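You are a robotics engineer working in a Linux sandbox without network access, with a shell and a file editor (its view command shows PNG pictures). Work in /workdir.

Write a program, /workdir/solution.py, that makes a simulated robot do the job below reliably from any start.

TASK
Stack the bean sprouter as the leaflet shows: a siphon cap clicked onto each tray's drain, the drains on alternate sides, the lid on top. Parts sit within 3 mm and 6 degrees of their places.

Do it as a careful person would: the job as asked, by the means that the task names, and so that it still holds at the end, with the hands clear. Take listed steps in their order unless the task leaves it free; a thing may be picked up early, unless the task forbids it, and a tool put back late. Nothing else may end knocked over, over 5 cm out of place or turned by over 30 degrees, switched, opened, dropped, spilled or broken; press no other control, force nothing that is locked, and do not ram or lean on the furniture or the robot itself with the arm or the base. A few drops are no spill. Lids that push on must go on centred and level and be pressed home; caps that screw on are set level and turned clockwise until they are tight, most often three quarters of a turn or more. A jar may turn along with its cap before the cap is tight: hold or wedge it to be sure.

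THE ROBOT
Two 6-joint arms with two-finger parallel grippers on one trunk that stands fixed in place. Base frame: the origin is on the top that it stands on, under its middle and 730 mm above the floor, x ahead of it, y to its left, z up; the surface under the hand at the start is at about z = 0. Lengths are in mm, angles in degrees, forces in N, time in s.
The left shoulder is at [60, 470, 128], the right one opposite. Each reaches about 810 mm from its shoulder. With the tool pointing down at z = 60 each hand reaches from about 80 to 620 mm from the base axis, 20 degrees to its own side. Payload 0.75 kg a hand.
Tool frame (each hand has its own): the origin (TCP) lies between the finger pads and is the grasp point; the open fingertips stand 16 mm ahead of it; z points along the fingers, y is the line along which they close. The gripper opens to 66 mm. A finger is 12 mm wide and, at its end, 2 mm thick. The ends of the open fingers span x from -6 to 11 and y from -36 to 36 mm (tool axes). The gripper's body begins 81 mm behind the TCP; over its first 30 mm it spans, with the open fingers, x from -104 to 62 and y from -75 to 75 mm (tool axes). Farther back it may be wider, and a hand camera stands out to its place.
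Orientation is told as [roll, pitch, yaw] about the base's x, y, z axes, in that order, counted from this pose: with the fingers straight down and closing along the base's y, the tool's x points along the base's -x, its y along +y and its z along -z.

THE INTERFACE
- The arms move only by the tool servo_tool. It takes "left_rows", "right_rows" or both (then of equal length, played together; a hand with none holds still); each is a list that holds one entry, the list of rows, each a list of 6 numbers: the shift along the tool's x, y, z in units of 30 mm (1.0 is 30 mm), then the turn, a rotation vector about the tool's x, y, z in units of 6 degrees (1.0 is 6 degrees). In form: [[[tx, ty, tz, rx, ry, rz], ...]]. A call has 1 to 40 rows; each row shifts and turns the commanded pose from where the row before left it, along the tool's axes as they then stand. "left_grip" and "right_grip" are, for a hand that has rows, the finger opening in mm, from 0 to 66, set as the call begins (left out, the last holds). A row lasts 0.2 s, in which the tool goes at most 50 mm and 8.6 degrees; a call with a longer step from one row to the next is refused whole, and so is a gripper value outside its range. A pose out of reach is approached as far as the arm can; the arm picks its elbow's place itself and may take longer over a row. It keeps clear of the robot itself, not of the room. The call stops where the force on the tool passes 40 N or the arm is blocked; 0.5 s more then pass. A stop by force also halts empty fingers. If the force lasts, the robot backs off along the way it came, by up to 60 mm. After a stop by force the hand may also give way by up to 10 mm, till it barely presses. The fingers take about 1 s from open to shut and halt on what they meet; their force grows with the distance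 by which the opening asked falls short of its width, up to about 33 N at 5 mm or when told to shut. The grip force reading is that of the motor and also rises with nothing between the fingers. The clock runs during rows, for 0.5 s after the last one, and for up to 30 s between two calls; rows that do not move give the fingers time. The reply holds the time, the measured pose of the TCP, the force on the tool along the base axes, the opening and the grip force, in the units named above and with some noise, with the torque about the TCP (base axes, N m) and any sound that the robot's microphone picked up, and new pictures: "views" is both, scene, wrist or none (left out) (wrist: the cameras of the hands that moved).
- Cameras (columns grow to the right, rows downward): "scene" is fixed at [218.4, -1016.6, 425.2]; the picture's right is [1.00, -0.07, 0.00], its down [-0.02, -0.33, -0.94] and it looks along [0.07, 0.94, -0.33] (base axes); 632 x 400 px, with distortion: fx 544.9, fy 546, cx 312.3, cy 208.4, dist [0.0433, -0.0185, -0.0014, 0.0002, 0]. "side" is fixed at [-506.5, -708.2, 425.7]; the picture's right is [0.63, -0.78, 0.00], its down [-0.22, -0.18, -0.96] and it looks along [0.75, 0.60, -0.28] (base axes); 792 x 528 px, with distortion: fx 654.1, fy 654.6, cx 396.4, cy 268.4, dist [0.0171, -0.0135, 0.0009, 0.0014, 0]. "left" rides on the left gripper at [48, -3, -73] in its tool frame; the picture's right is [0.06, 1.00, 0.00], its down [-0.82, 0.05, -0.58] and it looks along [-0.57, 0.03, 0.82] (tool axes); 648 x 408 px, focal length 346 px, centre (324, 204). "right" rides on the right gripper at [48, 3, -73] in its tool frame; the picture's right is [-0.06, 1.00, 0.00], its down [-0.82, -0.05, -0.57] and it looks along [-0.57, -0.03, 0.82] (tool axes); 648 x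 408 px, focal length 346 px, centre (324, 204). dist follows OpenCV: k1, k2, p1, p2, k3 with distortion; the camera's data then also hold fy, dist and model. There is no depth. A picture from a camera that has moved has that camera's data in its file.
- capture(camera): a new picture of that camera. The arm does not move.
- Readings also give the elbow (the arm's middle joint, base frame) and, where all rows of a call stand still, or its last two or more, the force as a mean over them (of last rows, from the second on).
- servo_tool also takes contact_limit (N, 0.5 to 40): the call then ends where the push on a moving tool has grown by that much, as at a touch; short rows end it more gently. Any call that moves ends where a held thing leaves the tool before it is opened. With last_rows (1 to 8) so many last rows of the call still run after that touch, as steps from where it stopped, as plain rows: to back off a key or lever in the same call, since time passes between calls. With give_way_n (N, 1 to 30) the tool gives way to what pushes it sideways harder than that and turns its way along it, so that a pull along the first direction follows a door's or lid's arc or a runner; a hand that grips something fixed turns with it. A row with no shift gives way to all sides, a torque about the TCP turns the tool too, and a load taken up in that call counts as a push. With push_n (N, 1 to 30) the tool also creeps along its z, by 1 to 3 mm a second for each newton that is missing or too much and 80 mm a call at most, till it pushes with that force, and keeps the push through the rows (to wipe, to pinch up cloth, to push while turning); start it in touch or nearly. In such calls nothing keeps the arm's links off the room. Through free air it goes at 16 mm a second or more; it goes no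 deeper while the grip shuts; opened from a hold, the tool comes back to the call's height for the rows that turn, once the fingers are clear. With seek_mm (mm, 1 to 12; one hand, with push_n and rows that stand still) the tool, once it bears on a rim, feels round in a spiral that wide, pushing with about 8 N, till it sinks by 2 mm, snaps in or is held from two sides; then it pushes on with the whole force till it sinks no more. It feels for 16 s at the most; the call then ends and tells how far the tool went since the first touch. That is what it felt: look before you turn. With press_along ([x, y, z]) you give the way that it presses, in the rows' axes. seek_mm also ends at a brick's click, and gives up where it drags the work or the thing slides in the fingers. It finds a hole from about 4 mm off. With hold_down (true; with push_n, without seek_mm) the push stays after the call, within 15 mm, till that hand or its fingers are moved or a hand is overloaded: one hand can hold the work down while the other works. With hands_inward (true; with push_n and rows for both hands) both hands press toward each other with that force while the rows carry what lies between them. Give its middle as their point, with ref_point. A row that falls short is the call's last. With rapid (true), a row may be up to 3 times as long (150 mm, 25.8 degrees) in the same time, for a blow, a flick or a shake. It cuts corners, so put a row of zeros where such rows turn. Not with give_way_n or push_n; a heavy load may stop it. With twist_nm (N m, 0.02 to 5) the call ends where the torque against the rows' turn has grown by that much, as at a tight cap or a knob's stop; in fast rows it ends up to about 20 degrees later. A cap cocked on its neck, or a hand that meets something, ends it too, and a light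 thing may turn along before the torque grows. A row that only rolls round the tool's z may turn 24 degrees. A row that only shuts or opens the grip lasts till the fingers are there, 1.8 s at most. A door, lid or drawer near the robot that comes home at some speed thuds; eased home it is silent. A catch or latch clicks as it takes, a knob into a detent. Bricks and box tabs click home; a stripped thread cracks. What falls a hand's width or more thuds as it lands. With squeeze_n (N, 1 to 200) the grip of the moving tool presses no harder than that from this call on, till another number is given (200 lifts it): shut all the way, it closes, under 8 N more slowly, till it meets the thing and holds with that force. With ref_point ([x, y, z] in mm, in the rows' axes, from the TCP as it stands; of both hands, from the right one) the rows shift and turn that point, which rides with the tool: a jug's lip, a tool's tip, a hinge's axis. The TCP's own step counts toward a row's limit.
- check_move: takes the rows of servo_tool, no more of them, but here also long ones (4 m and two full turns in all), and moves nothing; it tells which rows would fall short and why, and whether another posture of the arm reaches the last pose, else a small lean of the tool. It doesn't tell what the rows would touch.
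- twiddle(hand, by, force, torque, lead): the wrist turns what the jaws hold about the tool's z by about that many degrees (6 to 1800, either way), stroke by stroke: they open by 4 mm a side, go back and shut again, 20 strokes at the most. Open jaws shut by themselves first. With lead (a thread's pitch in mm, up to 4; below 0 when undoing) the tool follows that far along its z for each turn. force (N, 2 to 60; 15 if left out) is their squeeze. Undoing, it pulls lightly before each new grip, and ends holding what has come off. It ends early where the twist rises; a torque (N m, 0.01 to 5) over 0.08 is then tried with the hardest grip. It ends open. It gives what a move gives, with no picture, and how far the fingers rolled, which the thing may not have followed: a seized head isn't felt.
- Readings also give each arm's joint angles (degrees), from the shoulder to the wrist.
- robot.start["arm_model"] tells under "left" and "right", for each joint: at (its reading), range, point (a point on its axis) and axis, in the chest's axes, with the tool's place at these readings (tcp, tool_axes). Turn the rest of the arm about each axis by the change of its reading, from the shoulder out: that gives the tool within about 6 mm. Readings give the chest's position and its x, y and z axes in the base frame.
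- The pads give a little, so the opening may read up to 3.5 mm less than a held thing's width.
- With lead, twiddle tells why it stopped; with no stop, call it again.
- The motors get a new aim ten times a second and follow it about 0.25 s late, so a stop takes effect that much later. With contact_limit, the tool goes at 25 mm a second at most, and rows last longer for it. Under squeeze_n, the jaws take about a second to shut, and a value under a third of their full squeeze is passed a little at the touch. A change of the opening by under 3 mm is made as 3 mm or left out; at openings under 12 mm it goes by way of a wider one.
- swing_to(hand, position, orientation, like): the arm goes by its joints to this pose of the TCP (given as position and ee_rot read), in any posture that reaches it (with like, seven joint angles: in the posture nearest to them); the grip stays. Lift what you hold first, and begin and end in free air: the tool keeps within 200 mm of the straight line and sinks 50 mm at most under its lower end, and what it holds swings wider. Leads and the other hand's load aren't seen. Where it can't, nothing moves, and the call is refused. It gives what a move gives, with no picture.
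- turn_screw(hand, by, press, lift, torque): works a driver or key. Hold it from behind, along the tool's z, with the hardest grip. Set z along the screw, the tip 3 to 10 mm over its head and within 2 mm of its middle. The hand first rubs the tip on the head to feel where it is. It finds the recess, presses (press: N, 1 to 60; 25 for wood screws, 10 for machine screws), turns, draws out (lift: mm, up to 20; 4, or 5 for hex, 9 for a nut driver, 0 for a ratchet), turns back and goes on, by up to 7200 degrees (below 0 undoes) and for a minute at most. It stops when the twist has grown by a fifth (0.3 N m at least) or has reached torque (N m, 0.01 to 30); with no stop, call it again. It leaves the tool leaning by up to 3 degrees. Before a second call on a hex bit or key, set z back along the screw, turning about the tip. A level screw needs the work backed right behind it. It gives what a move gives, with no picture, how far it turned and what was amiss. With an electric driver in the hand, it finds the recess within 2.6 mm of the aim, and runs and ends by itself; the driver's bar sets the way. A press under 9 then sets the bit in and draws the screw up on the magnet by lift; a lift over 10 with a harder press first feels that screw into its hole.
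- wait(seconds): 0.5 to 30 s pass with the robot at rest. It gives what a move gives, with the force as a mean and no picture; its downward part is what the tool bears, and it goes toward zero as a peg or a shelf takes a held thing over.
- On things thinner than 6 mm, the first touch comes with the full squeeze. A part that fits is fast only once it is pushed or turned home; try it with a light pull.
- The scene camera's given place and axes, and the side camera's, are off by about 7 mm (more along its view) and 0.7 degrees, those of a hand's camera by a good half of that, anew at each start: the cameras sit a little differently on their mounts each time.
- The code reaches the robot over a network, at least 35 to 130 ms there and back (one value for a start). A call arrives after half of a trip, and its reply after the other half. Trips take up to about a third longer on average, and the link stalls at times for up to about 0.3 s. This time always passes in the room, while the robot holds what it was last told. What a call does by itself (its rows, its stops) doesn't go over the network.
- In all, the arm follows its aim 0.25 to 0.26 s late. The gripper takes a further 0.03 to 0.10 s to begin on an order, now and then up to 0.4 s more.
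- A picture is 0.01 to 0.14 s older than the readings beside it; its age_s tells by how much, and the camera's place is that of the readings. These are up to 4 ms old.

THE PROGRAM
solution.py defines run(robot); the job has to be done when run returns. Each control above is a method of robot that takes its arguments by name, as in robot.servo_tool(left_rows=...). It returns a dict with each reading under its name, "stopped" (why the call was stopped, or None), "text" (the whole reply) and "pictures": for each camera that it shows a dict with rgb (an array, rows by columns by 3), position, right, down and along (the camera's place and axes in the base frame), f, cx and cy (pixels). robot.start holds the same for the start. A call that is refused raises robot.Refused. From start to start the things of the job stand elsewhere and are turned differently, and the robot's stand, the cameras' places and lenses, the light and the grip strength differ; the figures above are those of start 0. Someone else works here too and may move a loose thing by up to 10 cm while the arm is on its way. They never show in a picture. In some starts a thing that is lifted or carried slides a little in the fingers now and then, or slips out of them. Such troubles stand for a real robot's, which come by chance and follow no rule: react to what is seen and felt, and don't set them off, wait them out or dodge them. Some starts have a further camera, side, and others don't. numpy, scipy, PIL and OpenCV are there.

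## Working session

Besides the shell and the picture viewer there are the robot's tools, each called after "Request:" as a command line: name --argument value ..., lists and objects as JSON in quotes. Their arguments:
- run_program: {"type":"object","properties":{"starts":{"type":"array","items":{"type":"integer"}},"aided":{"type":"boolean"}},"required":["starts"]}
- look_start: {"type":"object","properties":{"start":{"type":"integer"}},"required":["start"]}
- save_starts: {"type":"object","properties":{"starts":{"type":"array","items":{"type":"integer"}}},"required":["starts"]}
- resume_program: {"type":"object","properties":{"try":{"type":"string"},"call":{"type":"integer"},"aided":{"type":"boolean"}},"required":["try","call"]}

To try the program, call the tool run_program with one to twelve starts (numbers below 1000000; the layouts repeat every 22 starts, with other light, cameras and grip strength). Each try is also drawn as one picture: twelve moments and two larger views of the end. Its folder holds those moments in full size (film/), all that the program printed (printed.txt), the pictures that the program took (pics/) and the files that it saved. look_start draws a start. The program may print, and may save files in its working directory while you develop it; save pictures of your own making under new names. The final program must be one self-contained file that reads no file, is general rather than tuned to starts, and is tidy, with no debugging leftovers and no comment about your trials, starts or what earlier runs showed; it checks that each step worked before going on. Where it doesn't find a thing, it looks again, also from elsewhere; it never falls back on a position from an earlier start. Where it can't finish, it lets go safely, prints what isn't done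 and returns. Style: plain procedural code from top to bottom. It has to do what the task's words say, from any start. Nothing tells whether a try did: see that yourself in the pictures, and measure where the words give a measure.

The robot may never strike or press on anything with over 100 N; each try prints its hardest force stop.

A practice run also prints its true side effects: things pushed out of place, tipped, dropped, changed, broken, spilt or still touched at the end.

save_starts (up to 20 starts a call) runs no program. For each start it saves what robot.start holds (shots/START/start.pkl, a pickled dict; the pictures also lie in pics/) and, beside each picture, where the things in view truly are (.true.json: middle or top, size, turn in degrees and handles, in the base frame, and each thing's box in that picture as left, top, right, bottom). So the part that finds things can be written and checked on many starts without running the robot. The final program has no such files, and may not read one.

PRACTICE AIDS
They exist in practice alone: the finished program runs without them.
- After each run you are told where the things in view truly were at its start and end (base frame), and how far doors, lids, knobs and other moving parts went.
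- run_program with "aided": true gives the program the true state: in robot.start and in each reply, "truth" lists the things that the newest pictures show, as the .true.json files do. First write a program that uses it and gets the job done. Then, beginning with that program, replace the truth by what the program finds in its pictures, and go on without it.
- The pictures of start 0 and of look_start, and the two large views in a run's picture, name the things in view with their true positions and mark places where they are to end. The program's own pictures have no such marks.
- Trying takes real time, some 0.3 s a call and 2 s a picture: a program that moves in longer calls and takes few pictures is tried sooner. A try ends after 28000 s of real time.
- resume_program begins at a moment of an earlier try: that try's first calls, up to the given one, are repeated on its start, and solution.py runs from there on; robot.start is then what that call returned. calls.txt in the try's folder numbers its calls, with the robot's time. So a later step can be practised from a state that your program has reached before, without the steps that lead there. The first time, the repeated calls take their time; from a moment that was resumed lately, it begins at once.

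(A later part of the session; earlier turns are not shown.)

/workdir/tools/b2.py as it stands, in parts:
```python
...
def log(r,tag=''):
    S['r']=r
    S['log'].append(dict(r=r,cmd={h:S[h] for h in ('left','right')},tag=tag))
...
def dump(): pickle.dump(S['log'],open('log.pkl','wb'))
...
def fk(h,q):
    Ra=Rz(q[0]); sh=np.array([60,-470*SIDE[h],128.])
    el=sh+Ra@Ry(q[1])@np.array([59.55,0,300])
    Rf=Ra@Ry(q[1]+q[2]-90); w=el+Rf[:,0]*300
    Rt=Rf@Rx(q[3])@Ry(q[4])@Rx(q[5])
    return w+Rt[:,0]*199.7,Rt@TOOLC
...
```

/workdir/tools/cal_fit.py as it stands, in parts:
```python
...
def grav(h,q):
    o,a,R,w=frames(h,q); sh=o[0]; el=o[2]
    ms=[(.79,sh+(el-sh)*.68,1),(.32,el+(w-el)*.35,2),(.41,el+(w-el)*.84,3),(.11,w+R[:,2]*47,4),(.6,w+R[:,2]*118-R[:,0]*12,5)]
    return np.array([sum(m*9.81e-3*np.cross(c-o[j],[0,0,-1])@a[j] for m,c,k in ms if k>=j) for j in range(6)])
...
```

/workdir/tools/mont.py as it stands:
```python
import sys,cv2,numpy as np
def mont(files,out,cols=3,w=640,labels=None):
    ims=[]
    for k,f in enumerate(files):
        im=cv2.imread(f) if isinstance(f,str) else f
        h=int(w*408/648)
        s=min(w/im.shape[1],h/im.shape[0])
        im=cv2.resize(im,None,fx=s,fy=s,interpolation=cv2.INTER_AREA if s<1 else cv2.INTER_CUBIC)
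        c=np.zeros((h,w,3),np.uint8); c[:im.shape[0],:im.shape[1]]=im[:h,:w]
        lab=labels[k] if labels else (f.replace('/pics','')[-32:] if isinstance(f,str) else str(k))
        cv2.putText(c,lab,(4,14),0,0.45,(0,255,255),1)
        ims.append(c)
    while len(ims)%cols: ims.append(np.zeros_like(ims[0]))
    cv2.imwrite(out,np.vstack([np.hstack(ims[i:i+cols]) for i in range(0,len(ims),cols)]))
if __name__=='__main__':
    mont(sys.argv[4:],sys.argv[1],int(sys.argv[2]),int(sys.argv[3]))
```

```bash
mkdir -p /workdir/src && cd /workdir/src && cat > p1_arm.py <<'EOF'
"""Stacks the bean sprouter: three trays with their siphon caps on the dish, the lid on top.

Lengths are in mm and angles in degrees. Poses are 4 x 4 matrices in the base frame.
"""
import cv2
import numpy as np
from scipy.spatial.transform import Rotation

robot = None
HANDS = ('left', 'right')
OTHER = {'left': 'right', 'right': 'left'}
SIDE = {'left': -1, 'right': 1}
UP = np.array([0., 0., 1.])


class GiveUp(Exception):
    """The job cannot go on."""


class Retry(Exception):
    """A step did not work and has to be begun anew."""


# ---------------------------------------------------------------- geometry

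def turn(axis, angle):
    """Pose that turns about the x (0), y (1) or z (2) axis."""
    c, s = np.cos(np.radians(angle)), np.sin(np.radians(angle))
    i, j = (axis + 1) % 3, (axis + 2) % 3
    pose = np.eye(4)
    pose[i, i], pose[i, j], pose[j, i], pose[j, j] = c, -s, s, c
    return pose


def shift(x, y, z):
    pose = np.eye(4)
    pose[:3, 3] = x, y, z
    return pose


def inverse(pose):
    back = np.eye(4)
    back[:3, :3] = pose[:3, :3].T
    back[:3, 3] = -pose[:3, :3].T @ pose[:3, 3]
    return back


def carry(pose, points):
    return np.asarray(points, float) @ pose[:3, :3].T + pose[:3, 3]


def from_steps(steps):
    """Pose from a shift and a rotation vector."""
    pose = shift(*steps[:3])
    pose[:3, :3] = cv2.Rodrigues(np.radians(np.array(steps[3:], float)))[0]
    return pose


def to_steps(pose):
    return np.r_[pose[:3, 3], np.degrees(Rotation.from_matrix(pose[:3, :3]).as_rotvec())]


def from_axes(x, y, z, place):
    pose = shift(*place)
    u, _, v = np.linalg.svd(np.column_stack([x, y, z]))
    pose[:3, :3] = u @ v
    return pose


def unit(vector):
    return vector / (np.linalg.norm(vector, axis=-1, keepdims=True) + 1e-9)


def wrap(angle):
    return (angle + 180) % 360 - 180


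def heading(vector):
    return np.degrees(np.arctan2(vector[1], vector[0]))


def lean(pose):
    return np.degrees(np.arccos(np.clip(pose[2, 2], -1, 1)))


def level(pose, z):
    """The same pose, upright and at height z."""
    return shift(pose[0, 3], pose[1, 3], z) @ turn(2, heading(pose[:3, 0]))


# ---------------------------------------------------------------- the arms

DOWN = turn(1, 180)
FLANGE = shift(199.7, 0, 0) @ turn(1, -90) @ DOWN
JOINT_LOW = np.array([-150, -60, 24, -150, 14, -171])
JOINT_HIGH = np.array([150, 66, 165, 150, 122, 171])
FRICTION = np.array([.17, .55, .35, .17, .25, .15])
MOUNT = {hand: from_axes([-.0599 * s, .9982, 0], [-.8166, -.0489 * s, -.5752], [-.5741, -.0344 * s, .818],
                         [47.7, 2.9 * s, -73]) for hand, s in SIDE.items()}

reading = {}
arm = {hand: {'zero': np.zeros(6), 'sag': np.zeros(6), 'mount': MOUNT[hand], 'grip': 66, 'load': None}
       for hand in HANDS}


def chain(hand, q):
    """Tool pose, and a point on and the axis of each joint."""
    waist = shift(60, -470 * SIDE[hand], 128) @ turn(2, q[0])
    elbow = waist @ turn(1, q[1]) @ shift(59.55, 0, 300) @ turn(1, q[2] - 90)
    wrist = elbow @ shift(300, 0, 0) @ turn(0, q[3]) @ turn(1, q[4])
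    points = np.array([f[:3, 3] for f in (waist, waist, elbow, elbow, wrist, wrist)])
    axes = np.array([UP, waist[:3, 1], waist[:3, 1], elbow[:3, 0], wrist[:3, 1], wrist[:3, 0]])
    return wrist @ turn(0, q[5]) @ FLANGE, points, axes


def forward(hand, q):
    return chain(hand, q)[0]


def solve(hand, pose):
    """Joint angles for a tool pose; the arm is stretched if the pose is too far."""
    d = pose[:3, 3] - 199.7 * pose[:3, 2] - [60, -470 * SIDE[hand], 128]
    upper, crank, span = np.hypot(59.55, 300), np.arctan2(59.55, 300), np.linalg.norm(d)
    at_shoulder = np.arccos(np.clip((upper ** 2 + span ** 2 - 300 ** 2) / (2 * upper * span), -1, 1))
    at_elbow = np.arccos(np.clip((upper ** 2 + 300 ** 2 - span ** 2) / (600 * upper), -1, 1))
    q = np.degrees([np.arctan2(d[1], d[0]), np.arctan2(np.hypot(d[0], d[1]), d[2]) - at_shoulder - crank,
                    np.pi - at_elbow + crank])
    m = (turn(2, q[0]) @ turn(1, q[1] + q[2] - 90))[:3, :3].T @ pose[:3, :3] @ FLANGE[:3, :3].T
    return np.r_[q, np.degrees([np.arctan2(m[1, 0], -m[2, 0]), np.arccos(np.clip(m[0, 0], -1, 1)),
                                np.arctan2(m[0, 1], m[0, 2])])]


def in_range(q):
    """Degrees left to the nearest joint limit."""
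    return min((q - JOINT_LOW).min(), (JOINT_HIGH - q).min())


def gravity(hand, q):
    """Torque of the arm's weight on each joint, in N m."""
    pose, points, axes = chain(hand, q)
    shoulder, elbow, wrist = points[::2]
    places = np.array([shoulder + .68 * (elbow - shoulder), elbow + .35 * (wrist - elbow),
                       elbow + .84 * (wrist - elbow), wrist + 47 * pose[:3, 2],
                       wrist + 118 * pose[:3, 2] - 12 * pose[:3, 0]])
    borne = np.triu(np.tile([.79, .32, .41, .11, .6], (6, 1)), -1)
    lever = borne @ places - borne.sum(1)[:, None] * points
    return 9.81e-3 * (lever[:, 0] * axes[:, 1] - lever[:, 1] * axes[:, 0])


def bend(hand, q):
    """True joint angles less those that the motors read."""
    return arm[hand]['zero'] + arm[hand]['sag'] * gravity(hand, q)


def to_motors(hand, q):
    return q - bend(hand, q - bend(hand, q))


def motors(hand):
    pose = shift(*reading[hand + '_position'])
    pose[:3, :3] = Rotation.from_euler('xyz', reading[hand + '_ee_rot'], degrees=True).as_matrix()
    return solve(hand, pose @ DOWN)


def joints(hand):
    q = motors(hand)
    return q + bend(hand, q)


def tool(hand):
    return forward(hand, joints(hand))


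def opening(hand):
    return reading[hand + '_grip_width']


def lead(hand, q, sense):
    """How far the command has to be ahead of joints that move in the given sense."""
    load = gravity(hand, q)[1]
    ahead = FRICTION * sense + arm[hand]['bias']
    ahead[1] += .08 * abs(load) * sense[1] + .8 - .18 * load
    return ahead


def begin_arms():
    reading.update(robot.start)
    for hand in HANDS:
        arm[hand].update(bias=np.zeros(6), sense=np.zeros(6))
        q = motors(hand)
        arm[hand]['command'] = forward(hand, q + lead(hand, q, np.zeros(6)))


def send(hand, poses, grip=None, **options):
    """Commands a run of tool poses. Returns why the arm was stopped, or None."""
    state, rows = arm[hand], []
    for pose in poses:
        step = to_steps(inverse(state['command']) @ pose)
        count = int(max(np.linalg.norm(step[:3]) / 45, np.linalg.norm(step[3:]) / 8)) + 1
        for left in range(count, 0, -1):
            step = to_steps(inverse(state['command']) @ pose) / left
            rows.append([float(v) for v in step / [30, 30, 30, 6, 6, 6]])
            state['command'] = state['command'] @ from_steps(step)
    if grip is not None:
        state['grip'] = options[hand + '_grip'] = float(grip)
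    for first in range(0, len(rows), 40):
        reading.update(robot.servo_tool(**{hand + '_rows': [rows[first:first + 40]]}, **options))
        if reading['stopped']:
            state.update(command=forward(hand, motors(hand)), bias=np.zeros(6))
            break
    return reading['stopped']


def follow(hand, path, speed=30., **options):
    """Moves through true joint positions, easing in and out; speed is in mm a row."""
    state = arm[hand]
    path = np.array([motors(hand)] + [to_motors(hand, q) for q in path])
    places = np.array([forward(hand, q)[:3, 3] for q in path])
    length = np.maximum(np.linalg.norm(np.diff(places, axis=0), axis=1), 4.5 * np.abs(np.diff(path, axis=0)).max(1))
    length = np.r_[0, np.cumsum(length + 1e-6)]
    share = np.linspace(0, 1, int(1.4 * length[-1] / speed) + 2)[1:]
    poses, last = [], path[0]
    for at in length[-1] * (share - .12 * np.sin(2 * np.pi * share)):
        q = np.array([np.interp(at, length, column) for column in path.T])
        moves = np.abs(q - last) > .15
        state['sense'] = np.where(moves, np.sign(q - last), state['sense'])
        last = np.where(moves, q, last)
        poses.append(forward(hand, q + lead(hand, q, state['sense'])))
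    return send(hand, poses + poses[-1:], **options)


def line(hand, start, end, step=12.):
    """Joint positions along a straight line between two tool poses."""
    rotation = to_steps(inverse(start) @ end)[3:]
    way = end[:3, 3] - start[:3, 3]
    count = int(max(np.linalg.norm(way) / step, np.linalg.norm(rotation) / 6)) + 1
    return [solve(hand, shift(*(way * share)) @ start @ from_steps(np.r_[0, 0, 0, rotation * share]))
            for share in np.linspace(0, 1, count + 1)[1:]]


def learn_lead(hand):
    """Takes note of how far the arm trails its command. The tool has to be in free air."""
    state, q = arm[hand], motors(hand)
    state['bias'] += solve(hand, state['command']) - q - lead(hand, q, state['sense'])


def settle(hand, pose, within=.6, rounds=10):
    """Works the friction's lag off, in free air, until the tool is at the pose."""
    state, goal = arm[hand], to_motors(hand, solve(hand, pose))
    for _ in range(rounds):
        miss = to_steps(inverse(pose) @ tool(hand))
        if np.linalg.norm(miss[:3]) < within and np.linalg.norm(miss[3:]) < within / 2:
            break
        error = goal - motors(hand)
        active = np.abs(error) > within * np.array([.05, .05, .06, .15, .12, .25])
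        back = active & (np.sign(error) != state['sense'])
        command = solve(hand, state['command']) + active * error + back * 1.4 * FRICTION * np.sign(error)
        state['sense'] = np.where(active, np.sign(error), state['sense'])
        if send(hand, [forward(hand, command)] * 2):
            return reading['stopped']
    learn_lead(hand)
    return None


def set_grip(hand, width, **options):
    return send(hand, [arm[hand]['command']] * 5, grip=width, **options)
EOF
cat > dev.py <<'EOF'


# ---- development wrapper
import pickle, time
LOG=[]; DEV={'tag':''}
class Logged:
    def __init__(s,r): s.r=r; s.start=r.start; s.Refused=r.Refused; LOG.append(dict(name='start',args={},r=r.start,tag=''))
    def __getattr__(s,name):
        def call(**a):
            r=getattr(s.r,name)(**a)
            LOG.append(dict(name=name,args=a,r=r,tag=DEV['tag'],cmd={h:arm[h].get('command') for h in HANDS}))
            if r.get('truth'): DEV['truth']=r['truth']
            return r
        return call
def truth(name): return [t for t in DEV['truth'] if name in t['name']]
_run=run
def run(r):
    DEV['truth']=r.start.get('truth')
    try: _run(Logged(r))
    finally: pickle.dump(LOG,open('log.pkl','wb'))
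EOF
cd /workdir; cat > tmp/t.py <<'EOF'
import sys; sys.path.insert(0,'src'); sys.path.insert(0,'tools')
from p1_arm import *
import b2, cal_fit
rng=np.random.default_rng(0)
for h in HANDS:
  for i in range(3):
    q=rng.uniform(JOINT_LOW,JOINT_HIGH)*.5+[0,0,30,0,20,0]; T=forward(h,q); p,R=b2.fk(h,q)
    print(np.abs(T[:3,3]-p).max().round(4),np.abs(T[:3,:3]-R).max().round(5),np.abs(solve(h,T)-q).max().round(4),np.abs(gravity(h,q)-cal_fit.grav(h,q)).max().round(4))
  print(np.abs(MOUNT[h]-cal_fit.MOUNT[h]).max())
EOF
python3 tmp/t.py
```

```text
0.0 0.0 0.0 0.0
0.0 0.0 0.0 0.0
0.0 0.0 0.0 0.0
0.0
0.0 0.0 0.0 0.0
0.0 0.0 0.0 0.0
0.0 0.0 0.0 0.0
0.0
```

```bash
cd /workdir/src && cat > p2_plan.py <<'EOF'


# ---------------------------------------------------------------- the things and the room

TRAYS = ('green', 'yellow', 'orange')
TOP = {'dish': 45., 'green': 46., 'yellow': 46., 'orange': 46., 'lid': 10.}
FOOT = 6.
FLOOR = 8.
DRAIN = np.array([45., 0., 25.])
CAP_RADIUS, CAP_LENGTH = 9., 23.

where = {}


def box_points(low, high, spacing):
    """Points on the surface of a box."""
    ticks = [np.linspace(a, b, int((b - a) / spacing) + 2) for a, b in zip(low, high)]
    grid = np.stack(np.meshgrid(*ticks), -1).reshape(-1, 3)
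    return grid[((grid == low) | (grid == high)).any(1)]


def solids(name):
    """A thing's boxes in its own frame, as (low corner, high corner, rounding)."""
    if name.startswith('cap'):
        return [((0, 0, -4), (0, 0, 4), 10)]
    if name == 'lid':
        return [((-75, -55, 0), (75, 55, 10), 0), ((-25, -8, 10), (25, 8, 30), 0)]
    if name == 'rack':
        return [((-70, -20, 0), (70, 20, 10), 0), ((-48, -3, 10), (48, 3, 17), 0)]
    if name == 'leaflet':
        return [((-210, -96.5 + .73 * z, z), (210, 96.5, z + 15), 0) for z in range(0, 265, 15)]
    top = TOP[name]
    return [((-75, -55, 0), (75, 55, FLOOR), 0), ((-75, -55, 0), (-72, 55, top), 0), ((72, -55, 0), (75, 55, top), 0),
            ((-75, -55, 0), (75, -52, top), 0), ((-75, 52, 0), (75, 55, top), 0)]


HAND_BODY = [((-30, -62, -111), (25, 62, -81), 0), ((-32, -30, -200), (27, 30, -111), 0),
             ((-104, -24, -145), (-30, 24, -96), 0), ((36, -14, -100), (62, 14, -72), 0)]
BODY_POINTS = np.vstack([box_points(low, high, 24) for low, high, _ in HAND_BODY])


def hand_points(width):
    """Points on the fingers and on the gripper's body, in the tool frame."""
    z = np.r_[np.arange(16, -40, -5.), -50, -60, -70, -81]
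    back, front = np.maximum(-1.4 + .365 * (z - 16), -28), np.minimum(8.3 - .205 * (z - 16), 22)
    fingers = [np.column_stack([x, side * (width / 2 + y), z]) for side in (-1, 1) for x in (back, front)
               for y in (0 * z, 2.1 - .425 * (z - 16))]
    return np.vstack(fingers + [BODY_POINTS])


def rod(start, end, radius):
    along = unit(end - start)
    across = unit(np.cross(along, [.6, .8, .01]))
    pose = from_axes(along, across, np.cross(along, across), start)
    return pose, (0, 0, 0), (np.linalg.norm(end - start), 0, 0), radius


def obstacles(hand, without=(), placed=None):
    """All that this hand has to keep clear of, but for the table."""
    here = np.eye(4)
    boxes = [(here, (0, 0, 0), (0, 0, 20), 48), (here, (-30, 0, 0), (0, 0, 700), 25),
             (here, (-900, 590, 0), (900, 900, 900), 0)]
    for y in (-470, 470):
        boxes += [(shift(60, y, 0) @ turn(2, a), (-92, -53, 0), (92, 53, 20), 0) for a in (0, 60, 120)]
        boxes.append((here, (60, y, 0), (60, y, 90), 72))
    other = OTHER[hand]
    pose, points, _ = chain(other, joints(other))
    boxes += [(pose, *solid) for solid in HAND_BODY + [((-28, -70, -81), (22, 70, 16), 0)]]
    boxes += [rod(points[0], points[2], 65), rod(points[2], points[4], 45)]
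    if 'leaflet' not in where:
        boxes += [(here, (390 + .73 * z, -330, z), (700, 330, z + 15), 0) for z in range(0, 265, 15)]
    for name, pose in {**where, **(placed or {})}.items():
        if name not in without and name != arm[hand]['load']:
            boxes += [(pose, *solid) for solid in solids(name)]
    poses, low, high, rounding = (np.array(column, float) for column in zip(*boxes))
    middle = np.einsum('bij,bj->bi', poses[:, :3, :3], (low + high) / 2) + poses[:, :3, 3]
    return poses[:, :3, :3], middle, (high - low) / 2, rounding


def distances(points, boxes):
    """Distance from each point to the nearest box."""
    axes, middle, half, rounding = boxes
    beyond = np.abs((points[None] - middle[:, None]) @ axes) - half[:, None]
    outside = np.sqrt((np.maximum(beyond, 0) ** 2).sum(2))
    return (outside + np.minimum(beyond.max(2), 0) - rounding[:, None]).min(0)


def load_points(hand):
    name = arm[hand]['load']
    if name is None:
        return np.zeros((0, 3))
    points = [box_points(np.subtract(low, r), np.add(high, r), 22) for low, high, r in solids(name)]
    return carry(arm[hand]['held'], np.vstack(points))


def clearance(hand, path, boxes, shape, table=True):
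    """Least room that the arm and the points of its tool have along joint positions."""
    least = 99.
    for q in path:
        if in_range(q) < 0:
            return in_range(q) - 50
        pose, points, _ = chain(hand, q)
        outline = carry(pose, shape)
        forearm = points[2] + np.linspace(0, 1, 7)[:, None] * (points[4] - points[2])
        room = distances(np.vstack([forearm, outline]), boxes)
        room[:7] -= 35
        folded = distances(outline, (np.eye(3)[None], np.array([(points[0] + points[2]) / 2]),
                                     np.array([[0, 0, 60.]]), np.array([65.])))
        least = min(least, room.min(), folded.min(), outline[:, 2].min() if table else 99)
    return least


def between(start, end):
    count = int(np.abs(end - start).max() / 4) + 2
    return list(np.linspace(start, end, count)[1:])


def find_way(hand, goal):
    """Joint positions that lead to the goal pose, as low as there is room for; None if there are none."""
    boxes, shape = obstacles(hand), np.vstack([hand_points(max(arm[hand]['grip'], opening(hand))), load_points(hand)])
    start, first, last = tool(hand), joints(hand), solve(hand, goal)
    need = min(16, clearance(hand, [first, last], boxes, shape) - 1.5)
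    if clearance(hand, [last], boxes, shape) < 0:
        return None

    def raised(pose, z):
        path = line(hand, pose, shift(0, 0, max(0, z - pose[2, 3])) @ pose)
        return [solve(hand, pose)] + [q for q in path if in_range(q) > 0]

    for z in range(0, 330, 30):
        up, down = raised(start, z), raised(goal, z)[::-1]
        path = up[1:] + between(up[-1], down[0]) + down[1:]
        if clearance(hand, path, boxes, shape) >= need:
            return path
    chance = np.random.default_rng(0)
    for _ in range(60):
        z = chance.uniform(100, 260)
        up, down = raised(start, z), raised(goal, z)[::-1]
        via = (up[-1] + down[0]) / 2 + chance.normal(0, [25, 18, 18, 15, 15, 30]) + [0, -10, 0, 0, 0, 0]
        path = up[1:] + between(up[-1], via) + between(via, down[0]) + down[1:]
        if in_range(via) > 0 and clearance(hand, path, boxes, shape) >= need:
            return path
    return None


def view_pose(hand, target, bearing, slant, distance):
    """Tool pose from which the camera has the target just above the fingers; slant is counted from straight down."""
    sight = turn(2, bearing) @ turn(1, -slant)
    camera = np.asarray(target, float) + distance * sight[:3, 2]
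    return shift(*camera) @ sight @ turn(1, 20) @ DOWN @ shift(*-MOUNT[hand][:3, 3])
EOF
cd /workdir; cat > tools/build.py <<'EOF'
import sys
def build(parts,out='/workdir/solution.py'):
    s=''.join(open('/workdir/src/'+p+'.py').read() for p in parts); open(out,'w').write(s); return s
def load(parts,name='sol'):
    import types; m=types.ModuleType(name); 
    for p in parts: exec(compile(open('/workdir/src/'+p+'.py').read(),'/workdir/src/'+p+'.py','exec'),m.__dict__)
    return m
if __name__=='__main__': build(sys.argv[1:])
EOF
cat > tmp/t.py <<'EOF'
import sys; sys.path.insert(0,'tools')
from build import load
import numpy as np,pickle,cv2,time
from mont import mont
np.set_printoptions(suppress=True,precision=0,linewidth=150)
S=load(['p1_arm','p2_plan']); globals().update({k:v for k,v in S.__dict__.items() if k[0]!='_'})
r=pickle.load(open('shots/12/start.pkl','rb')); reading.update(r)
h='right'; boxes=obstacles(h); shape=hand_points(66)
rng=np.random.default_rng(1)
xs,ys=np.meshgrid(np.arange(60,521,20),np.arange(-560,141,20)); P=np.c_[xs.ravel(),ys.ravel(),np.full(xs.size,15)]
def seen(T):
    C=T@MOUNT[h]; p=carry(inverse(C),P); u=p[:,:2]/p[:,2:]*345.5+[324,204]
    ok=(p[:,2]>0)&(u[:,0]>10)&(u[:,0]<638)&(u[:,1]>10)&(u[:,1]<398)
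    free=(u[:,1]<130)|(np.abs(u[:,0]-310)<95+np.maximum(u[:,1]-170,0)*.38)|(u[:,1]<130+(np.abs(u[:,0]-310)-125)*.3)
    d=P-C[:3,3]; 
    return ok&free&(np.linalg.norm(d,axis=1)<480)&(-unit(d)[:,2]>.6),unit(d)
C=[]
while len(C)<1500:
    v=(int(rng.integers(10,46))*10,int(rng.integers(-50,6))*10,int(rng.integers(-18,18))*10,int(rng.integers(0,10))*5,int(rng.integers(28,42))*10)
    T=view_pose(h,(v[0],v[1],20),*v[2:]); q=solve(h,T)
    if in_range(q)<5 or abs(q[3])>75 or q[4]<30 or abs(q[5])>150: continue
    o=carry(T,shape); el=chain(h,q)[1][2]
    if o[:,2].min()<140 or el[1]<-525 or clearance(h,[q],boxes,shape)<45: continue
    C.append((v,q,*seen(T)))
def score(sel):
    s=np.array([C[i][2] for i in sel]); n=s.sum(0); d=np.array([C[i][3][:,:2] for i in sel])*s[...,None]
    spread=np.sqrt(np.maximum((d**2).sum(0).sum(1)/np.maximum(n,1)-((d.sum(0)/np.maximum(n,1)[:,None])**2).sum(1),0))
    ok=np.hypot(P[:,0]-60,P[:,1]+470)>110
    q=np.array([C[i][1] for i in sel]); 
    return ((1-.55**n)*(1+spread))[ok].mean()+.015*np.linalg.slogdet(np.cov(q.T))[1]
sel=list(range(10))
for it in range(4):
    for k in range(10): sel[k]=max(range(len(C)),key=lambda i:score(sel[:k]+[i]+sel[k+1:]))
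    print(round(score(sel),3))
import itertools
Q=np.array([C[i][1] for i in sel]); D=np.abs(Q[:,None]-Q[None]).max(2); q0=np.array([50,8,80,0,92,50]); qe=np.array([0,-10,100,0,90,0])
best=min((rng.permutation(10) for _ in range(100000)),key=lambda p:D[p[:-1],p[1:]].sum()+np.abs(Q[p[0]]-q0).max()+np.abs(Q[p[-1]]-qe).max())
for k in best: print(C[sel[k]][0],C[sel[k]][1],forward(h,C[sel[k]][1])[:3,3])
print(np.array([C[i][2] for i in sel]).sum(0).reshape(xs.shape).T[::-2,::-1][:,::1])
EOF
OMP_NUM_THREADS=1 python3 tmp/t.py
```

```text
1.723
1.741
1.745
1.745
(310, -470, -110, 45, 380) [ 38.  15.  72. -14. 115. 144.] [ 374. -286.  243.]
(220, 40, -70, 0, 300) [ 66.  22.  60.  14.  83. 136.] [224.  20. 235.]
(160, -140, 10, 45, 390) [123.  -5.  96. -23.  99. 111.] [ -38. -178.  250.]
(130, -220, 10, 5, 310) [ 65. -14. 103.  12. 100.  56.] [ 131. -223.  246.]
(340, 10, 50, 45, 410) [ 70. -18. 105.  -9.  69.  22.] [ 203. -157.  264.]
(240, -460, 0, 25, 330) [  5. -54. 125.  -0. 104.   5.] [ 154. -463.  251.]
(450, -80, -170, 0, 340) [  51.   30.   39.  -13.   95. -142.] [430. -81. 275.]
(400, -110, 160, 0, 350) [  57.   27.   43.  -20.  105. -109.] [ 382. -100.  285.]
(450, -480, 120, 0, 300) [  11.   -1.   92.  -19.   83. -108.] [ 443. -461.  235.]
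(300, -420, 80, 45, 390) [ -50.  -11.  101.   20.  105. -128.] [ 268. -619.  250.]
[[1 1 1 1 2 2 2 2 2 2 1 1 1 2 2 2 2 2 2 2 1 1 1 1 1 0 0 1 1 2 3 3 3 3 2 2]
 [2 2 2 3 3 2 2 2 3 3 2 3 3 3 4 3 3 3 3 3 3 2 2 2 2 2 1 1 1 3 3 3 3 3 3 2]
 [2 2 2 2 2 1 3 3 3 3 3 3 4 4 4 5 5 5 5 5 3 3 3 3 4 4 4 3 4 4 4 4 4 4 4 4]
 [2 2 2 1 2 1 3 3 4 4 4 4 4 5 5 5 5 5 3 3 3 3 3 3 2 4 4 4 4 4 4 4 4 4 4 2]
 [1 1 2 2 3 2 3 3 3 4 4 5 5 5 5 5 4 4 4 3 3 3 3 3 4 4 5 4 4 4 3 3 3 4 4 3]
 [1 2 3 3 3 3 3 3 4 4 5 5 5 5 4 3 4 4 4 4 3 3 3 3 4 5 4 4 4 3 3 3 3 4 3 3]
 [1 3 3 3 4 4 4 4 4 4 4 4 4 4 4 3 4 4 4 4 3 4 4 5 4 4 4 3 3 3 3 3 3 3 3 3]
 [2 3 3 3 4 4 4 4 4 4 4 4 4 5 5 4 4 5 5 5 5 3 3 4 5 4 3 3 3 3 3 3 3 2 3 2]
 [2 2 3 4 4 4 4 4 3 3 4 4 4 4 5 4 4 4 5 5 5 5 4 5 3 4 4 3 3 4 4 4 4 2 2 2]
 [1 1 3 4 6 6 5 4 4 4 4 4 4 4 4 4 4 4 4 4 3 3 3 3 4 4 4 4 4 5 3 4 2 1 1 1]
 [1 1 2 3 2 4 4 4 3 4 4 4 4 4 3 3 3 3 3 3 3 4 4 3 3 4 4 4 4 2 2 2 0 0 0 0]
 [1 2 1 1 2 2 3 3 3 2 2 3 3 3 3 2 2 2 2 2 2 2 3 3 3 4 4 3 2 2 2 0 0 0 0 0]]
```

```bash
cd /workdir; python3 - <<'EOF'
s=open('tmp/t.py').read()
i=s.index('C=[]')
s=s[:i]+'''
V=[(380,-390,-20,15,360),(370,-420,-90,20,350),(200,-390,-140,25,350),(260,-200,-90,20,330),(400,-130,-20,0,330),(280,-30,10,35,370),(310,-200,45,30,380),(230,0,90,30,350),(240,0,150,25,330),(160,-160,180,20,340),(300,-380,130,10,340)]
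N=0
for v in V:
    T=view_pose(h,(v[0],v[1],20),*v[2:]); q=solve(h,T); o=carry(T,shape); el=chain(h,q)[1][2]
    print(v,q,T[:3,3],'rng',round(in_range(q)),'zmin',round(o[:,2].min()),'el',el,'clr',round(clearance(h,[q],boxes,shape)))
    N=N+seen(T)[0]
print(N.reshape(xs.shape).T[::-2,::-1][:,::1])
'''
open('tmp/t2.py','w').write(s)
EOF
OMP_NUM_THREADS=1 python3 tmp/t2.py
```

```text
(380, -390, -20, 15, 360) [ 17. -10.  89.   3. 105.  38.] [ 330. -375.  291.] rng 17 zmin 275 el [  65. -468.  434.] clr 99
(370, -420, -90, 20, 350) [ 22.  -5.  87.  -0.  98. 112.] [ 367. -348.  276.] rng 24 zmin 260 el [  91. -458.  432.] clr 99
(200, -390, -140, 25, 350) [ 35. -16. 100.  -0. 102. 174.] [ 270. -327.  269.] rng -3 zmin 252 el [  38. -485.  433.] clr -53
(260, -200, -90, 20, 330) [ 60.   6.  77.  -0.  97. 150.] [ 257. -135.  257.] rng 21 zmin 241 el [ 106. -391.  420.] clr 99
(400, -130, -20, 0, 330) [ 36.  47.  11.  22. 131.  69.] [ 418. -140.  265.] rng -13 zmin 250 el [ 270. -317.  290.] clr -63
(280, -30, 10, 35, 370) [ 87.   9.  73. -15.  95.  75.] [135. -58. 265.] rng 27 zmin 247 el [  66. -364.  415.] clr 43
(310, -200, 45, 30, 380) [ 48. -28. 107.  -1.  92.   3.] [ 220. -294.  285.] rng 30 zmin 268 el [  -0. -537.  420.] clr 99
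(230, 0, 90, 30, 350) [ 62.   1.  83.   5.  87. -28.] [ 233. -115.  260.] rng 35 zmin 242 el [  91. -413.  427.] clr 99
(240, 0, 150, 25, 330) [ 57.  35.  33.   5. 112. -91.] [316. -40. 251.] rng 9 zmin 234 el [ 180. -284.  339.] clr 99
(160, -160, 180, 20, 340) [  62.   -0.   83.    0.   97. -118.] [ 229. -157.  266.] rng 25 zmin 250 el [  87. -419.  428.] clr 99
(300, -380, 130, 10, 340) [  23.  -19.  101.  -10.   95. -108.] [ 318. -397.  275.] rng 27 zmin 259 el [  22. -486.  431.] clr 99
[[0 1 1 1 1 2 1 1 1 1 0 0 1 1 3 4 4 4 3 3 3 3 2 2 2 3 3 2 2 2 2 1 1 1 1 1]
 [0 1 1 1 1 1 2 2 1 1 1 1 2 2 3 3 5 5 5 5 3 2 2 2 2 3 3 3 3 3 2 1 1 1 1 1]
 [1 1 1 1 1 1 2 2 2 2 2 2 2 3 4 4 4 4 4 5 4 3 2 2 4 4 4 3 3 3 3 2 2 2 2 2]
 [2 1 1 2 2 2 2 3 3 3 3 4 3 3 5 5 4 4 4 4 2 2 3 3 4 4 4 4 3 3 2 2 2 3 3 2]
 [2 2 2 2 3 2 1 2 3 3 4 4 3 3 4 3 3 3 4 3 4 4 3 3 5 5 5 5 4 2 2 3 3 2 2 2]
 [2 2 2 2 3 3 3 3 3 2 3 3 3 4 5 5 5 5 5 5 5 5 5 6 6 5 5 5 6 6 4 3 3 3 3 3]
 [2 2 3 3 3 3 3 3 3 3 3 3 2 3 4 4 4 5 5 5 5 5 5 4 4 5 5 6 5 5 4 4 3 3 3 3]
 [3 3 4 4 4 4 4 4 4 4 4 5 4 6 6 5 5 5 4 4 4 3 5 4 5 5 5 4 4 3 2 3 3 3 2 2]
 [3 4 4 4 4 4 4 5 5 5 5 5 4 6 6 6 5 5 3 3 4 4 4 4 5 5 4 4 4 3 2 2 1 1 1 1]
 [3 3 3 3 3 3 3 4 4 3 3 4 3 4 5 5 4 5 5 5 4 4 4 4 5 4 4 4 4 3 2 2 2 2 2 1]
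 [2 2 1 1 1 1 2 3 3 3 3 3 2 4 4 4 5 5 4 3 2 2 4 5 4 4 4 4 4 3 3 2 2 2 2 2]
 [1 1 1 1 1 2 2 2 2 3 3 2 1 2 3 4 4 4 5 2 2 1 1 0 1 3 3 3 3 3 2 2 2 2 2 2]]
```

```bash
cd /workdir; cat > src/x_survey.py <<'EOF'

SURVEY = [(380,-390,-20,15,360),(370,-420,-90,20,350),(190,-390,-120,25,340),(260,-200,-90,20,330),(400,-120,10,15,330),(300,-30,20,30,360),(330,-180,45,25,360),(230,0,90,30,350),(240,-10,150,25,330),(160,-160,180,20,340),(310,-370,130,10,330)]
def park(hand): return shift(270,-470*SIDE[hand],250)@DOWN
def go(hand,pose,**o):
    path=find_way(hand,pose)
    if path is None: print('no way',hand,pose[:3,3].round()); return False
    s=follow(hand,path,**o)
    if s: print(s)
    return not s
def run(r):
    global robot
    robot=r; begin_arms()
    for h in HANDS:
        print(go(h,park(h)))
    for h in HANDS:
        s=SIDE[h]; DEV['tag']='survey'
        for x,y,b,sl,d in SURVEY:
            go(h,view_pose(h,(x,y*s,20),b*s,sl,d),views='wrist'); learn_lead(h)
        if h=='right':
            DEV['tag']='cap'
            for k,c in enumerate(truth('cap')):
                for a in (0,180):
                    for sl,da in ((35,0),(35,25),(35,-25),(25,0),(25,40),(25,-40)):
                        T=view_pose(h,c['centre'],c['yaw']+a+da,sl,210); q=solve(h,T)
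                        if clearance(h,[q],obstacles(h),hand_points(66))>15 and carry(T,hand_points(66))[:,2].min()>85:
                            go(h,T,views='wrist'); break
        DEV['tag']='settle'; rng=np.random.default_rng(int(robot.start['left_position'][0]*10))
        for k in range(2):
            T=shift(rng.uniform(180,300),rng.uniform(-60,10)*s,rng.uniform(110,170))@turn(2,90*s+rng.uniform(-120,120))@DOWN
            go(h,T); out=[]
            for i in range(3):
                n=len(LOG); settle(h,T); out.append((len(LOG)-n,float(np.linalg.norm(tool(h)[:3,3]-T[:3,3]).round(1))))
                T=shift(*rng.normal(0,2,3))@T
            print(out)
        DEV['tag']=''; go(h,park(h))
EOF
python3 tools/build.py p1_arm p2_plan x_survey dev
```

```text
(no output)
```

Request:
run_program --starts '[1]' --aided true

```text
start 1: the program ran to its end; ended at 266 s after 134 calls; force stops 0; side effects: none; picture: runs/009_start1/film.png
truly, at the start (base frame, mm): sprouter drip dish middle [221.0, 3.0, 23.0], turned 165.0 degrees; green sprouting tray middle [277.0, 182.0, 23.0], turned -30.0 degrees; yellow sprouting tray middle [364.0, 403.0, 23.0], turned -31.0 degrees; orange sprouting tray middle [153.0, -151.0, 23.0], turned 179.0 degrees; vented sprouter lid middle [361.0, -450.0, 15.0], turned -161.0 degrees; siphon cap middle [299.0, -280.0, 14.0], turned 22.0 degrees; siphon cap middle [367.0, -52.0, 9.0], turned 53.0 degrees; siphon cap middle [167.0, -356.0, 9.0], turned -7.0 degrees; peg rack middle [219.0, -291.0, 9.0], turned -83.0 degrees; leaflet middle [539.0, -33.0, 133.0], turned -101.0 degrees
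truly, at the end (base frame, mm): sprouter drip dish middle [221.0, 3.0, 23.0], turned 165.0 degrees; green sprouting tray middle [277.0, 182.0, 23.0], turned -30.0 degrees; yellow sprouting tray middle [364.0, 403.0, 23.0], turned -31.0 degrees; orange sprouting tray middle [153.0, -151.0, 23.0], turned 179.0 degrees; vented sprouter lid middle [361.0, -450.0, 15.0], turned -161.0 degrees; siphon cap middle [299.0, -280.0, 14.0], turned 22.0 degrees; siphon cap middle [367.0, -52.0, 9.0], turned 53.0 degrees; siphon cap middle [167.0, -356.0, 9.0], turned -7.0 degrees; peg rack middle [219.0, -291.0, 9.0], turned -83.0 degrees; red plug middle [245.0, -670.0, 8.0], turned -90.0 degrees; red plug middle [245.0, -750.0, 8.0], turned -90.0 degrees; red lead middle [124.0, -710.0, 3.0]
True
True
[(2, 0.5), (6, 0.4), (10, 0.9)]
[(10, 2.2), (2, 0.3), (10, 1.3)]
[(10, 2.3), (10, 1.3), (10, 0.8)]
[(10, 1.0), (5, 0.5), (10, 0.9)]
```

```bash
cd /workdir; cat > tmp/t.py <<'EOF'
import sys; sys.path.insert(0,'tools')
from build import load
import numpy as np,pickle,cv2,time
from mont import mont
np.set_printoptions(suppress=True,precision=2,linewidth=170,sign='+',floatmode='fixed')
S=load(['p1_arm','p2_plan']); globals().update({k:v for k,v in S.__dict__.items() if k[0]!='_'})
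L=pickle.load(open('runs/009_start1/log.pkl','rb'))
last=None
for i,e in enumerate(L):
    if e['tag']!='settle': continue
    h='left' if 'left_rows' in e['args'] else 'right'; reading.update(e['r']); q=motors(h); c=solve(h,e['cmd'][h])
    if len(e['args'][h+'_rows'][0])>2: print('--',h,q,c-q,e['r']['clock']); q0=q
    else: print(c-last[0],q-last[1],c-q)
    last=(c,q)
mont([p['rgb'][...,::-1] for e in L if e['tag'] in('survey','cap') and e['r']['pictures'] for p in e['r']['pictures'].values()],'tmp/a.png',5,380)
EOF
python3 tmp/t.py | head -64
```

```text
-- left [ -72.83  +23.69  +69.17   +0.85  +87.04 +132.73] [-0.04 +0.33 -0.51 -0.60 +0.01 +0.30] 49.6
[+0.76 -0.84 +0.63 -0.85 -0.00 +0.36] [+0.50 +0.03 -0.05 -1.06 +0.05 +0.45] [+0.23 -0.55 +0.17 -0.39 -0.05 +0.21]
[+0.00 -0.10 +0.19 +0.45 -0.00 -0.00] [+0.06 -0.01 -0.05 +0.14 +0.20 +0.06] [+0.17 -0.64 +0.41 -0.08 -0.25 +0.15]
[+0.09 -0.35 +1.23 +0.00 -0.95 -0.00] [+0.05 -0.05 +1.43 +0.21 -1.15 +0.03] [+0.21 -0.94 +0.21 -0.29 -0.04 +0.12]
[+0.04 -0.30 -0.69 -0.37 +0.55 -0.00] [+0.05 +0.08 -0.18 -0.36 +0.16 -0.02] [+0.20 -1.31 -0.30 -0.30 +0.35 +0.14]
[+0.00 -0.37 +0.00 +0.46 -0.00 -0.00] [+0.01 -0.08 -0.14 +0.56 +0.38 -0.02] [+0.19 -1.61 -0.15 -0.40 -0.03 +0.16]
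[+0.00 -0.29 +0.62 -0.58 -0.69 -0.00] [+0.05 -0.00 +0.00 -0.34 -0.51 +0.07] [+0.14 -1.90 +0.46 -0.64 -0.21 +0.09]
[-0.31 -0.29 +0.12 +0.00 +0.52 -0.00] [-0.16 -0.33 +0.40 -0.16 +0.34 -0.25] [-0.01 -1.86 +0.18 -0.48 -0.04 +0.35]
[+0.33 +0.80 -0.77 +0.39 -0.53 +0.17] [+0.14 +0.05 -0.33 +0.09 -0.21 +0.13] [+0.19 -1.11 -0.25 -0.18 -0.35 +0.39]
[-0.50 +0.20 -0.28 +0.00 +0.50 -0.39] [-0.11 -0.01 -0.41 +0.01 +0.13 -0.11] [-0.20 -0.90 -0.12 -0.19 +0.02 +0.11]
[-0.15 +0.20 +0.62 +0.00 -0.00 -0.00] [-0.25 -0.06 +0.06 +0.14 +0.01 -0.06] [-0.11 -0.64 +0.44 -0.33 +0.01 +0.17]
[+0.34 +0.27 +0.07 +0.00 -0.00 -0.00] [+0.10 +0.04 +0.43 -0.01 -0.05 +0.10] [+0.13 -0.41 +0.08 -0.31 +0.06 +0.07]
[+0.00 +0.22 -0.85 +0.00 -0.00 -0.00] [+0.03 -0.02 -0.63 +0.08 +0.30 +0.03] [+0.10 -0.16 -0.13 -0.40 -0.25 +0.04]
[-0.27 +0.25 +0.76 -0.39 -0.59 -0.00] [-0.03 +0.08 -0.01 -0.20 -0.43 -0.01] [-0.14 +0.00 +0.64 -0.59 -0.41 +0.06]
[+0.00 +0.17 +0.29 +0.00 +0.54 -0.00] [-0.08 -0.07 +0.46 -0.16 +0.18 -0.07] [-0.06 +0.24 +0.47 -0.43 -0.05 +0.13]
[+0.32 +0.24 -0.66 +0.45 -0.00 -0.00] [+0.24 +0.31 -0.13 +0.06 +0.17 +0.24] [+0.02 +0.17 -0.06 -0.04 -0.23 -0.11]
[-0.40 -0.84 -0.04 +0.15 -0.51 -0.28] [-0.24 +0.03 -0.05 +0.44 -0.53 -0.37] [-0.14 -0.70 -0.05 -0.33 -0.21 -0.02]
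[+0.32 -0.10 +0.00 -0.53 +0.72 -0.00] [+0.12 +0.01 -0.11 -0.58 +0.36 -0.04] [+0.06 -0.82 +0.06 -0.29 +0.15 +0.02]
[-0.28 -0.11 +0.61 +0.52 -0.00 -0.00] [-0.01 -0.03 +0.10 +0.13 +0.21 -0.02] [-0.21 -0.90 +0.57 +0.10 -0.07 +0.04]
-- left [-67.62 +19.22 +80.43  +0.23 +81.12 +46.34] [+0.12 -1.76 +0.18 -0.13 +0.00 -0.24] 73.1
[+0.00 -0.96 -0.87 -0.47 +0.92 -0.29] [-0.00 -0.77 -0.36 -0.37 +0.93 -0.24] [+0.12 -1.94 -0.33 -0.23 -0.01 -0.29]
[+0.00 -0.18 +0.00 +0.37 -0.71 -0.00] [+0.04 -0.36 -0.19 -0.02 -0.44 -0.25] [+0.08 -1.76 -0.15 +0.15 -0.27 -0.03]
[-0.29 +0.95 +0.65 +0.15 +0.43 +0.42] [-0.18 -0.09 +0.22 +0.58 +0.15 +0.04] [-0.04 -0.72 +0.29 -0.27 +0.01 +0.34]
[+0.36 +0.27 -0.55 -0.66 -0.00 +0.17] [+0.10 -0.05 +0.07 -0.57 -0.01 +0.18] [+0.22 -0.40 -0.33 -0.37 +0.02 +0.33]
[+0.00 +0.32 -0.13 +0.38 -0.00 -0.00] [-0.00 +0.03 -0.08 +0.14 +0.05 +0.08] [+0.22 -0.11 -0.38 -0.13 -0.03 +0.25]
[-0.00 +0.29 -0.04 +0.00 -0.45 -0.00] [+0.02 +0.01 -0.10 -0.00 -0.06 -0.08] [+0.20 +0.17 -0.32 -0.12 -0.43 +0.33]
[+0.00 +0.28 +0.54 +0.00 -0.00 -0.00] [+0.04 +0.12 -0.00 -0.00 -0.11 +0.04] [+0.15 +0.33 +0.22 -0.12 -0.31 +0.28]
[-0.28 +0.16 +0.06 +0.00 -0.00 -0.00] [-0.02 +0.06 +0.03 -0.00 -0.23 -0.02] [-0.11 +0.43 +0.25 -0.12 -0.08 +0.30]
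[+0.00 +0.10 +0.00 +0.00 +0.65 -0.00] [+0.01 +0.40 -0.00 +0.02 +0.59 +0.10] [-0.12 +0.13 +0.25 -0.14 -0.03 +0.20]
[-0.03 -1.07 +0.00 +0.00 -0.65 -0.00] [-0.05 -0.00 +0.01 +0.14 -0.15 +0.03] [-0.10 -0.93 +0.25 -0.28 -0.53 +0.16]
[-0.07 -0.28 -0.59 -0.39 -0.00 -0.47] [-0.08 -0.06 +0.08 -0.37 -0.50 -0.42] [-0.09 -1.15 -0.42 -0.30 -0.03 +0.11]
[+0.00 -0.22 -0.18 +0.45 +0.82 +0.37] [+0.01 +0.04 -0.55 +0.22 +0.85 +0.17] [-0.10 -1.41 -0.06 -0.07 -0.06 +0.31]
[+0.00 -0.35 -0.07 +0.00 +0.14 -0.00] [-0.02 -0.01 -0.18 +0.00 +0.33 -0.02] [-0.08 -1.76 +0.05 -0.07 -0.25 +0.33]
[+0.00 -0.34 +0.60 +0.00 -0.54 -0.00] [+0.00 -0.21 +0.10 -0.01 -0.46 +0.31] [-0.08 -1.89 +0.55 -0.06 -0.34 +0.03]
[+0.00 -0.13 +0.00 +0.00 +0.62 -0.51] [-0.11 -0.09 +0.02 +0.29 +0.35 -0.65] [+0.03 -1.93 +0.53 -0.35 -0.07 +0.16]
[+0.36 -0.04 +0.00 -0.52 -0.43 +0.56] [+0.07 -0.14 +0.10 -0.43 -0.09 +0.13] [+0.32 -1.83 +0.43 -0.45 -0.40 +0.59]
[+0.05 +0.87 -0.60 +0.38 -0.00 +0.22] [+0.15 -0.05 +0.02 +0.28 -0.26 +0.52] [+0.22 -0.91 -0.20 -0.35 -0.15 +0.29]
[-0.34 +0.15 -0.14 -0.37 +0.62 -0.51] [-0.12 -0.02 +0.00 -0.14 +0.16 -0.10] [-0.01 -0.74 -0.34 -0.58 +0.31 -0.12]
[+0.00 +0.17 -0.14 +0.00 +0.11 -0.20] [+0.00 +0.05 -0.14 -0.14 +0.23 -0.38] [-0.01 -0.63 -0.34 -0.44 +0.20 +0.05]
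[+0.00 +0.11 +0.00 +0.38 -0.47 +0.39] [-0.08 -0.01 -0.08 +0.28 -0.20 +0.08] [+0.07 -0.50 -0.26 -0.34 -0.07 +0.36]
[+0.33 +0.13 +0.57 -0.38 +0.43 -0.00] [+0.19 -0.05 +0.09 -0.28 +0.10 +0.23] [+0.21 -0.33 +0.22 -0.43 +0.26 +0.13]
[-0.34 +0.17 +0.00 +0.38 -0.00 -0.00] [-0.00 -0.00 +0.06 +0.00 +0.08 -0.00] [-0.13 -0.15 +0.16 -0.05 +0.18 +0.13]
-- right [+67.42 +19.02 +76.39  +0.05 +86.51 +70.21] [ +5.34  +5.04  -7.59  -0.46  +0.93 +27.87] 196.8
-- right [+72.73 +23.62 +69.54  -0.96 +87.18 +98.18] [+0.04 +0.44 -0.74 +0.55 +0.26 -0.10] 200.1
[-0.66 -0.00 -0.23 +1.20 -0.45 -0.70] [-0.39 +0.19 -0.31 +1.09 -0.04 -0.45] [-0.23 +0.25 -0.66 +0.67 -0.15 -0.35]
[-0.03 -0.97 +0.57 -0.36 -0.00 +0.00] [-0.12 +0.01 +0.01 -0.13 -0.20 -0.12] [-0.14 -0.73 -0.09 +0.43 +0.05 -0.23]
[+0.33 -0.21 +0.07 -0.00 +0.49 +0.00] [+0.06 -0.04 +0.14 -0.09 +0.01 -0.13] [+0.13 -0.90 -0.16 +0.51 +0.52 -0.10]
[+0.00 -0.17 -0.56 -0.00 +0.12 +0.42] [+0.14 -0.01 -0.06 -0.03 +0.58 +0.04] [-0.01 -1.06 -0.66 +0.55 +0.07 +0.29]
[-0.34 -0.16 +0.00 +0.36 -0.80 +0.18] [-0.15 -0.01 -0.19 +0.39 -0.65 +0.33] [-0.20 -1.21 -0.46 +0.52 -0.08 +0.13]
[+0.28 -0.15 +0.68 -0.51 +0.55 -0.36] [+0.10 +0.01 -0.06 -0.57 +0.33 -0.07] [-0.02 -1.38 +0.28 +0.58 +0.15 -0.16]
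[-0.30 -0.16 +0.25 +0.54 -0.48 +0.00] [-0.10 -0.08 +0.44 +0.40 -0.41 -0.12] [-0.22 -1.46 +0.09 +0.71 +0.08 -0.04]
[+0.28 -0.08 -0.68 -0.34 +0.63 +0.00] [-0.01 +0.01 -0.05 -0.05 +0.45 -0.01] [+0.07 -1.54 -0.55 +0.42 +0.26 -0.03]
[+0.05 -0.09 -0.14 -0.00 -0.52 +0.00] [+0.09 +0.01 -0.16 -0.01 +0.06 +0.09] [+0.04 -1.63 -0.52 +0.44 -0.32 -0.12]
[-0.27 -0.09 +0.00 -0.00 -0.23 +0.00] [+0.03 -0.09 -0.26 -0.11 -0.44 +0.03] [-0.26 -1.64 -0.26 +0.54 -0.10 -0.15]
[-0.07 +1.17 +0.72 -0.00 -0.13 +0.00] [-0.05 -0.01 +0.46 -0.18 -0.32 -0.04] [-0.28 -0.45 -0.01 +0.73 +0.09 -0.12]
[+0.00 +0.42 -0.72 +0.49 +0.54 +0.00] [-0.03 +0.03 -0.25 +0.34 +0.48 -0.05] [-0.25 -0.06 -0.48 +0.88 +0.14 -0.07]
[+0.00 +0.39 +0.00 -0.00 -0.65 +0.00] [-0.00 +0.15 -0.10 +0.00 -0.05 -0.00] [-0.25 +0.18 -0.38 +0.88 -0.46 -0.07]
[+0.00 +0.24 +0.61 -0.00 -0.25 -0.00] [-0.13 +0.00 +0.23 +0.33 -0.78 -0.15] [-0.12 +0.42 +0.01 +0.55 +0.07 +0.08]
[+0.38 +0.24 -0.60 -0.66 +0.88 +0.36] [+0.10 +0.45 -0.18 -0.34 +0.98 +0.11] [+0.16 +0.21 -0.41 +0.23 -0.04 +0.33]
[+0.05 -0.98 +0.56 -0.00 -0.81 +0.00] [+0.18 -0.09 +0.12 -0.35 -0.39 +0.20] [+0.03 -0.69 +0.04 +0.58 -0.46 +0.13]
[-0.37 -0.12 -0.53 +0.51 +0.00 -0.37] [-0.10 +0.06 -0.14 +0.47 -0.19 -0.13] [-0.24 -0.87 -0.36 +0.62 -0.27 -0.11]
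[-0.03 -0.19 +0.58 -0.44 +0.47 +0.00] [-0.03 -0.05 +0.46 -0.27 -0.17 -0.02] [-0.25 -1.01 -0.24 +0.46 +0.38 -0.10]
[+0.00 -0.13 -0.86 -0.00 +0.29 +0.00] [-0.02 +0.03 -0.57 -0.10 +0.55 -0.02] [-0.22 -1.18 -0.53 +0.55 +0.12 -0.08]
[+0.00 -0.17 +0.69 +0.41 -0.61 +0.00] [-0.06 -0.03 +0.10 +0.46 -0.44 -0.09] [-0.16 -1.32 +0.05 +0.51 -0.04 +0.01]Exception ignored on flushing sys.stdout:
BrokenPipeError: [Errno 32] Broken pipe
```

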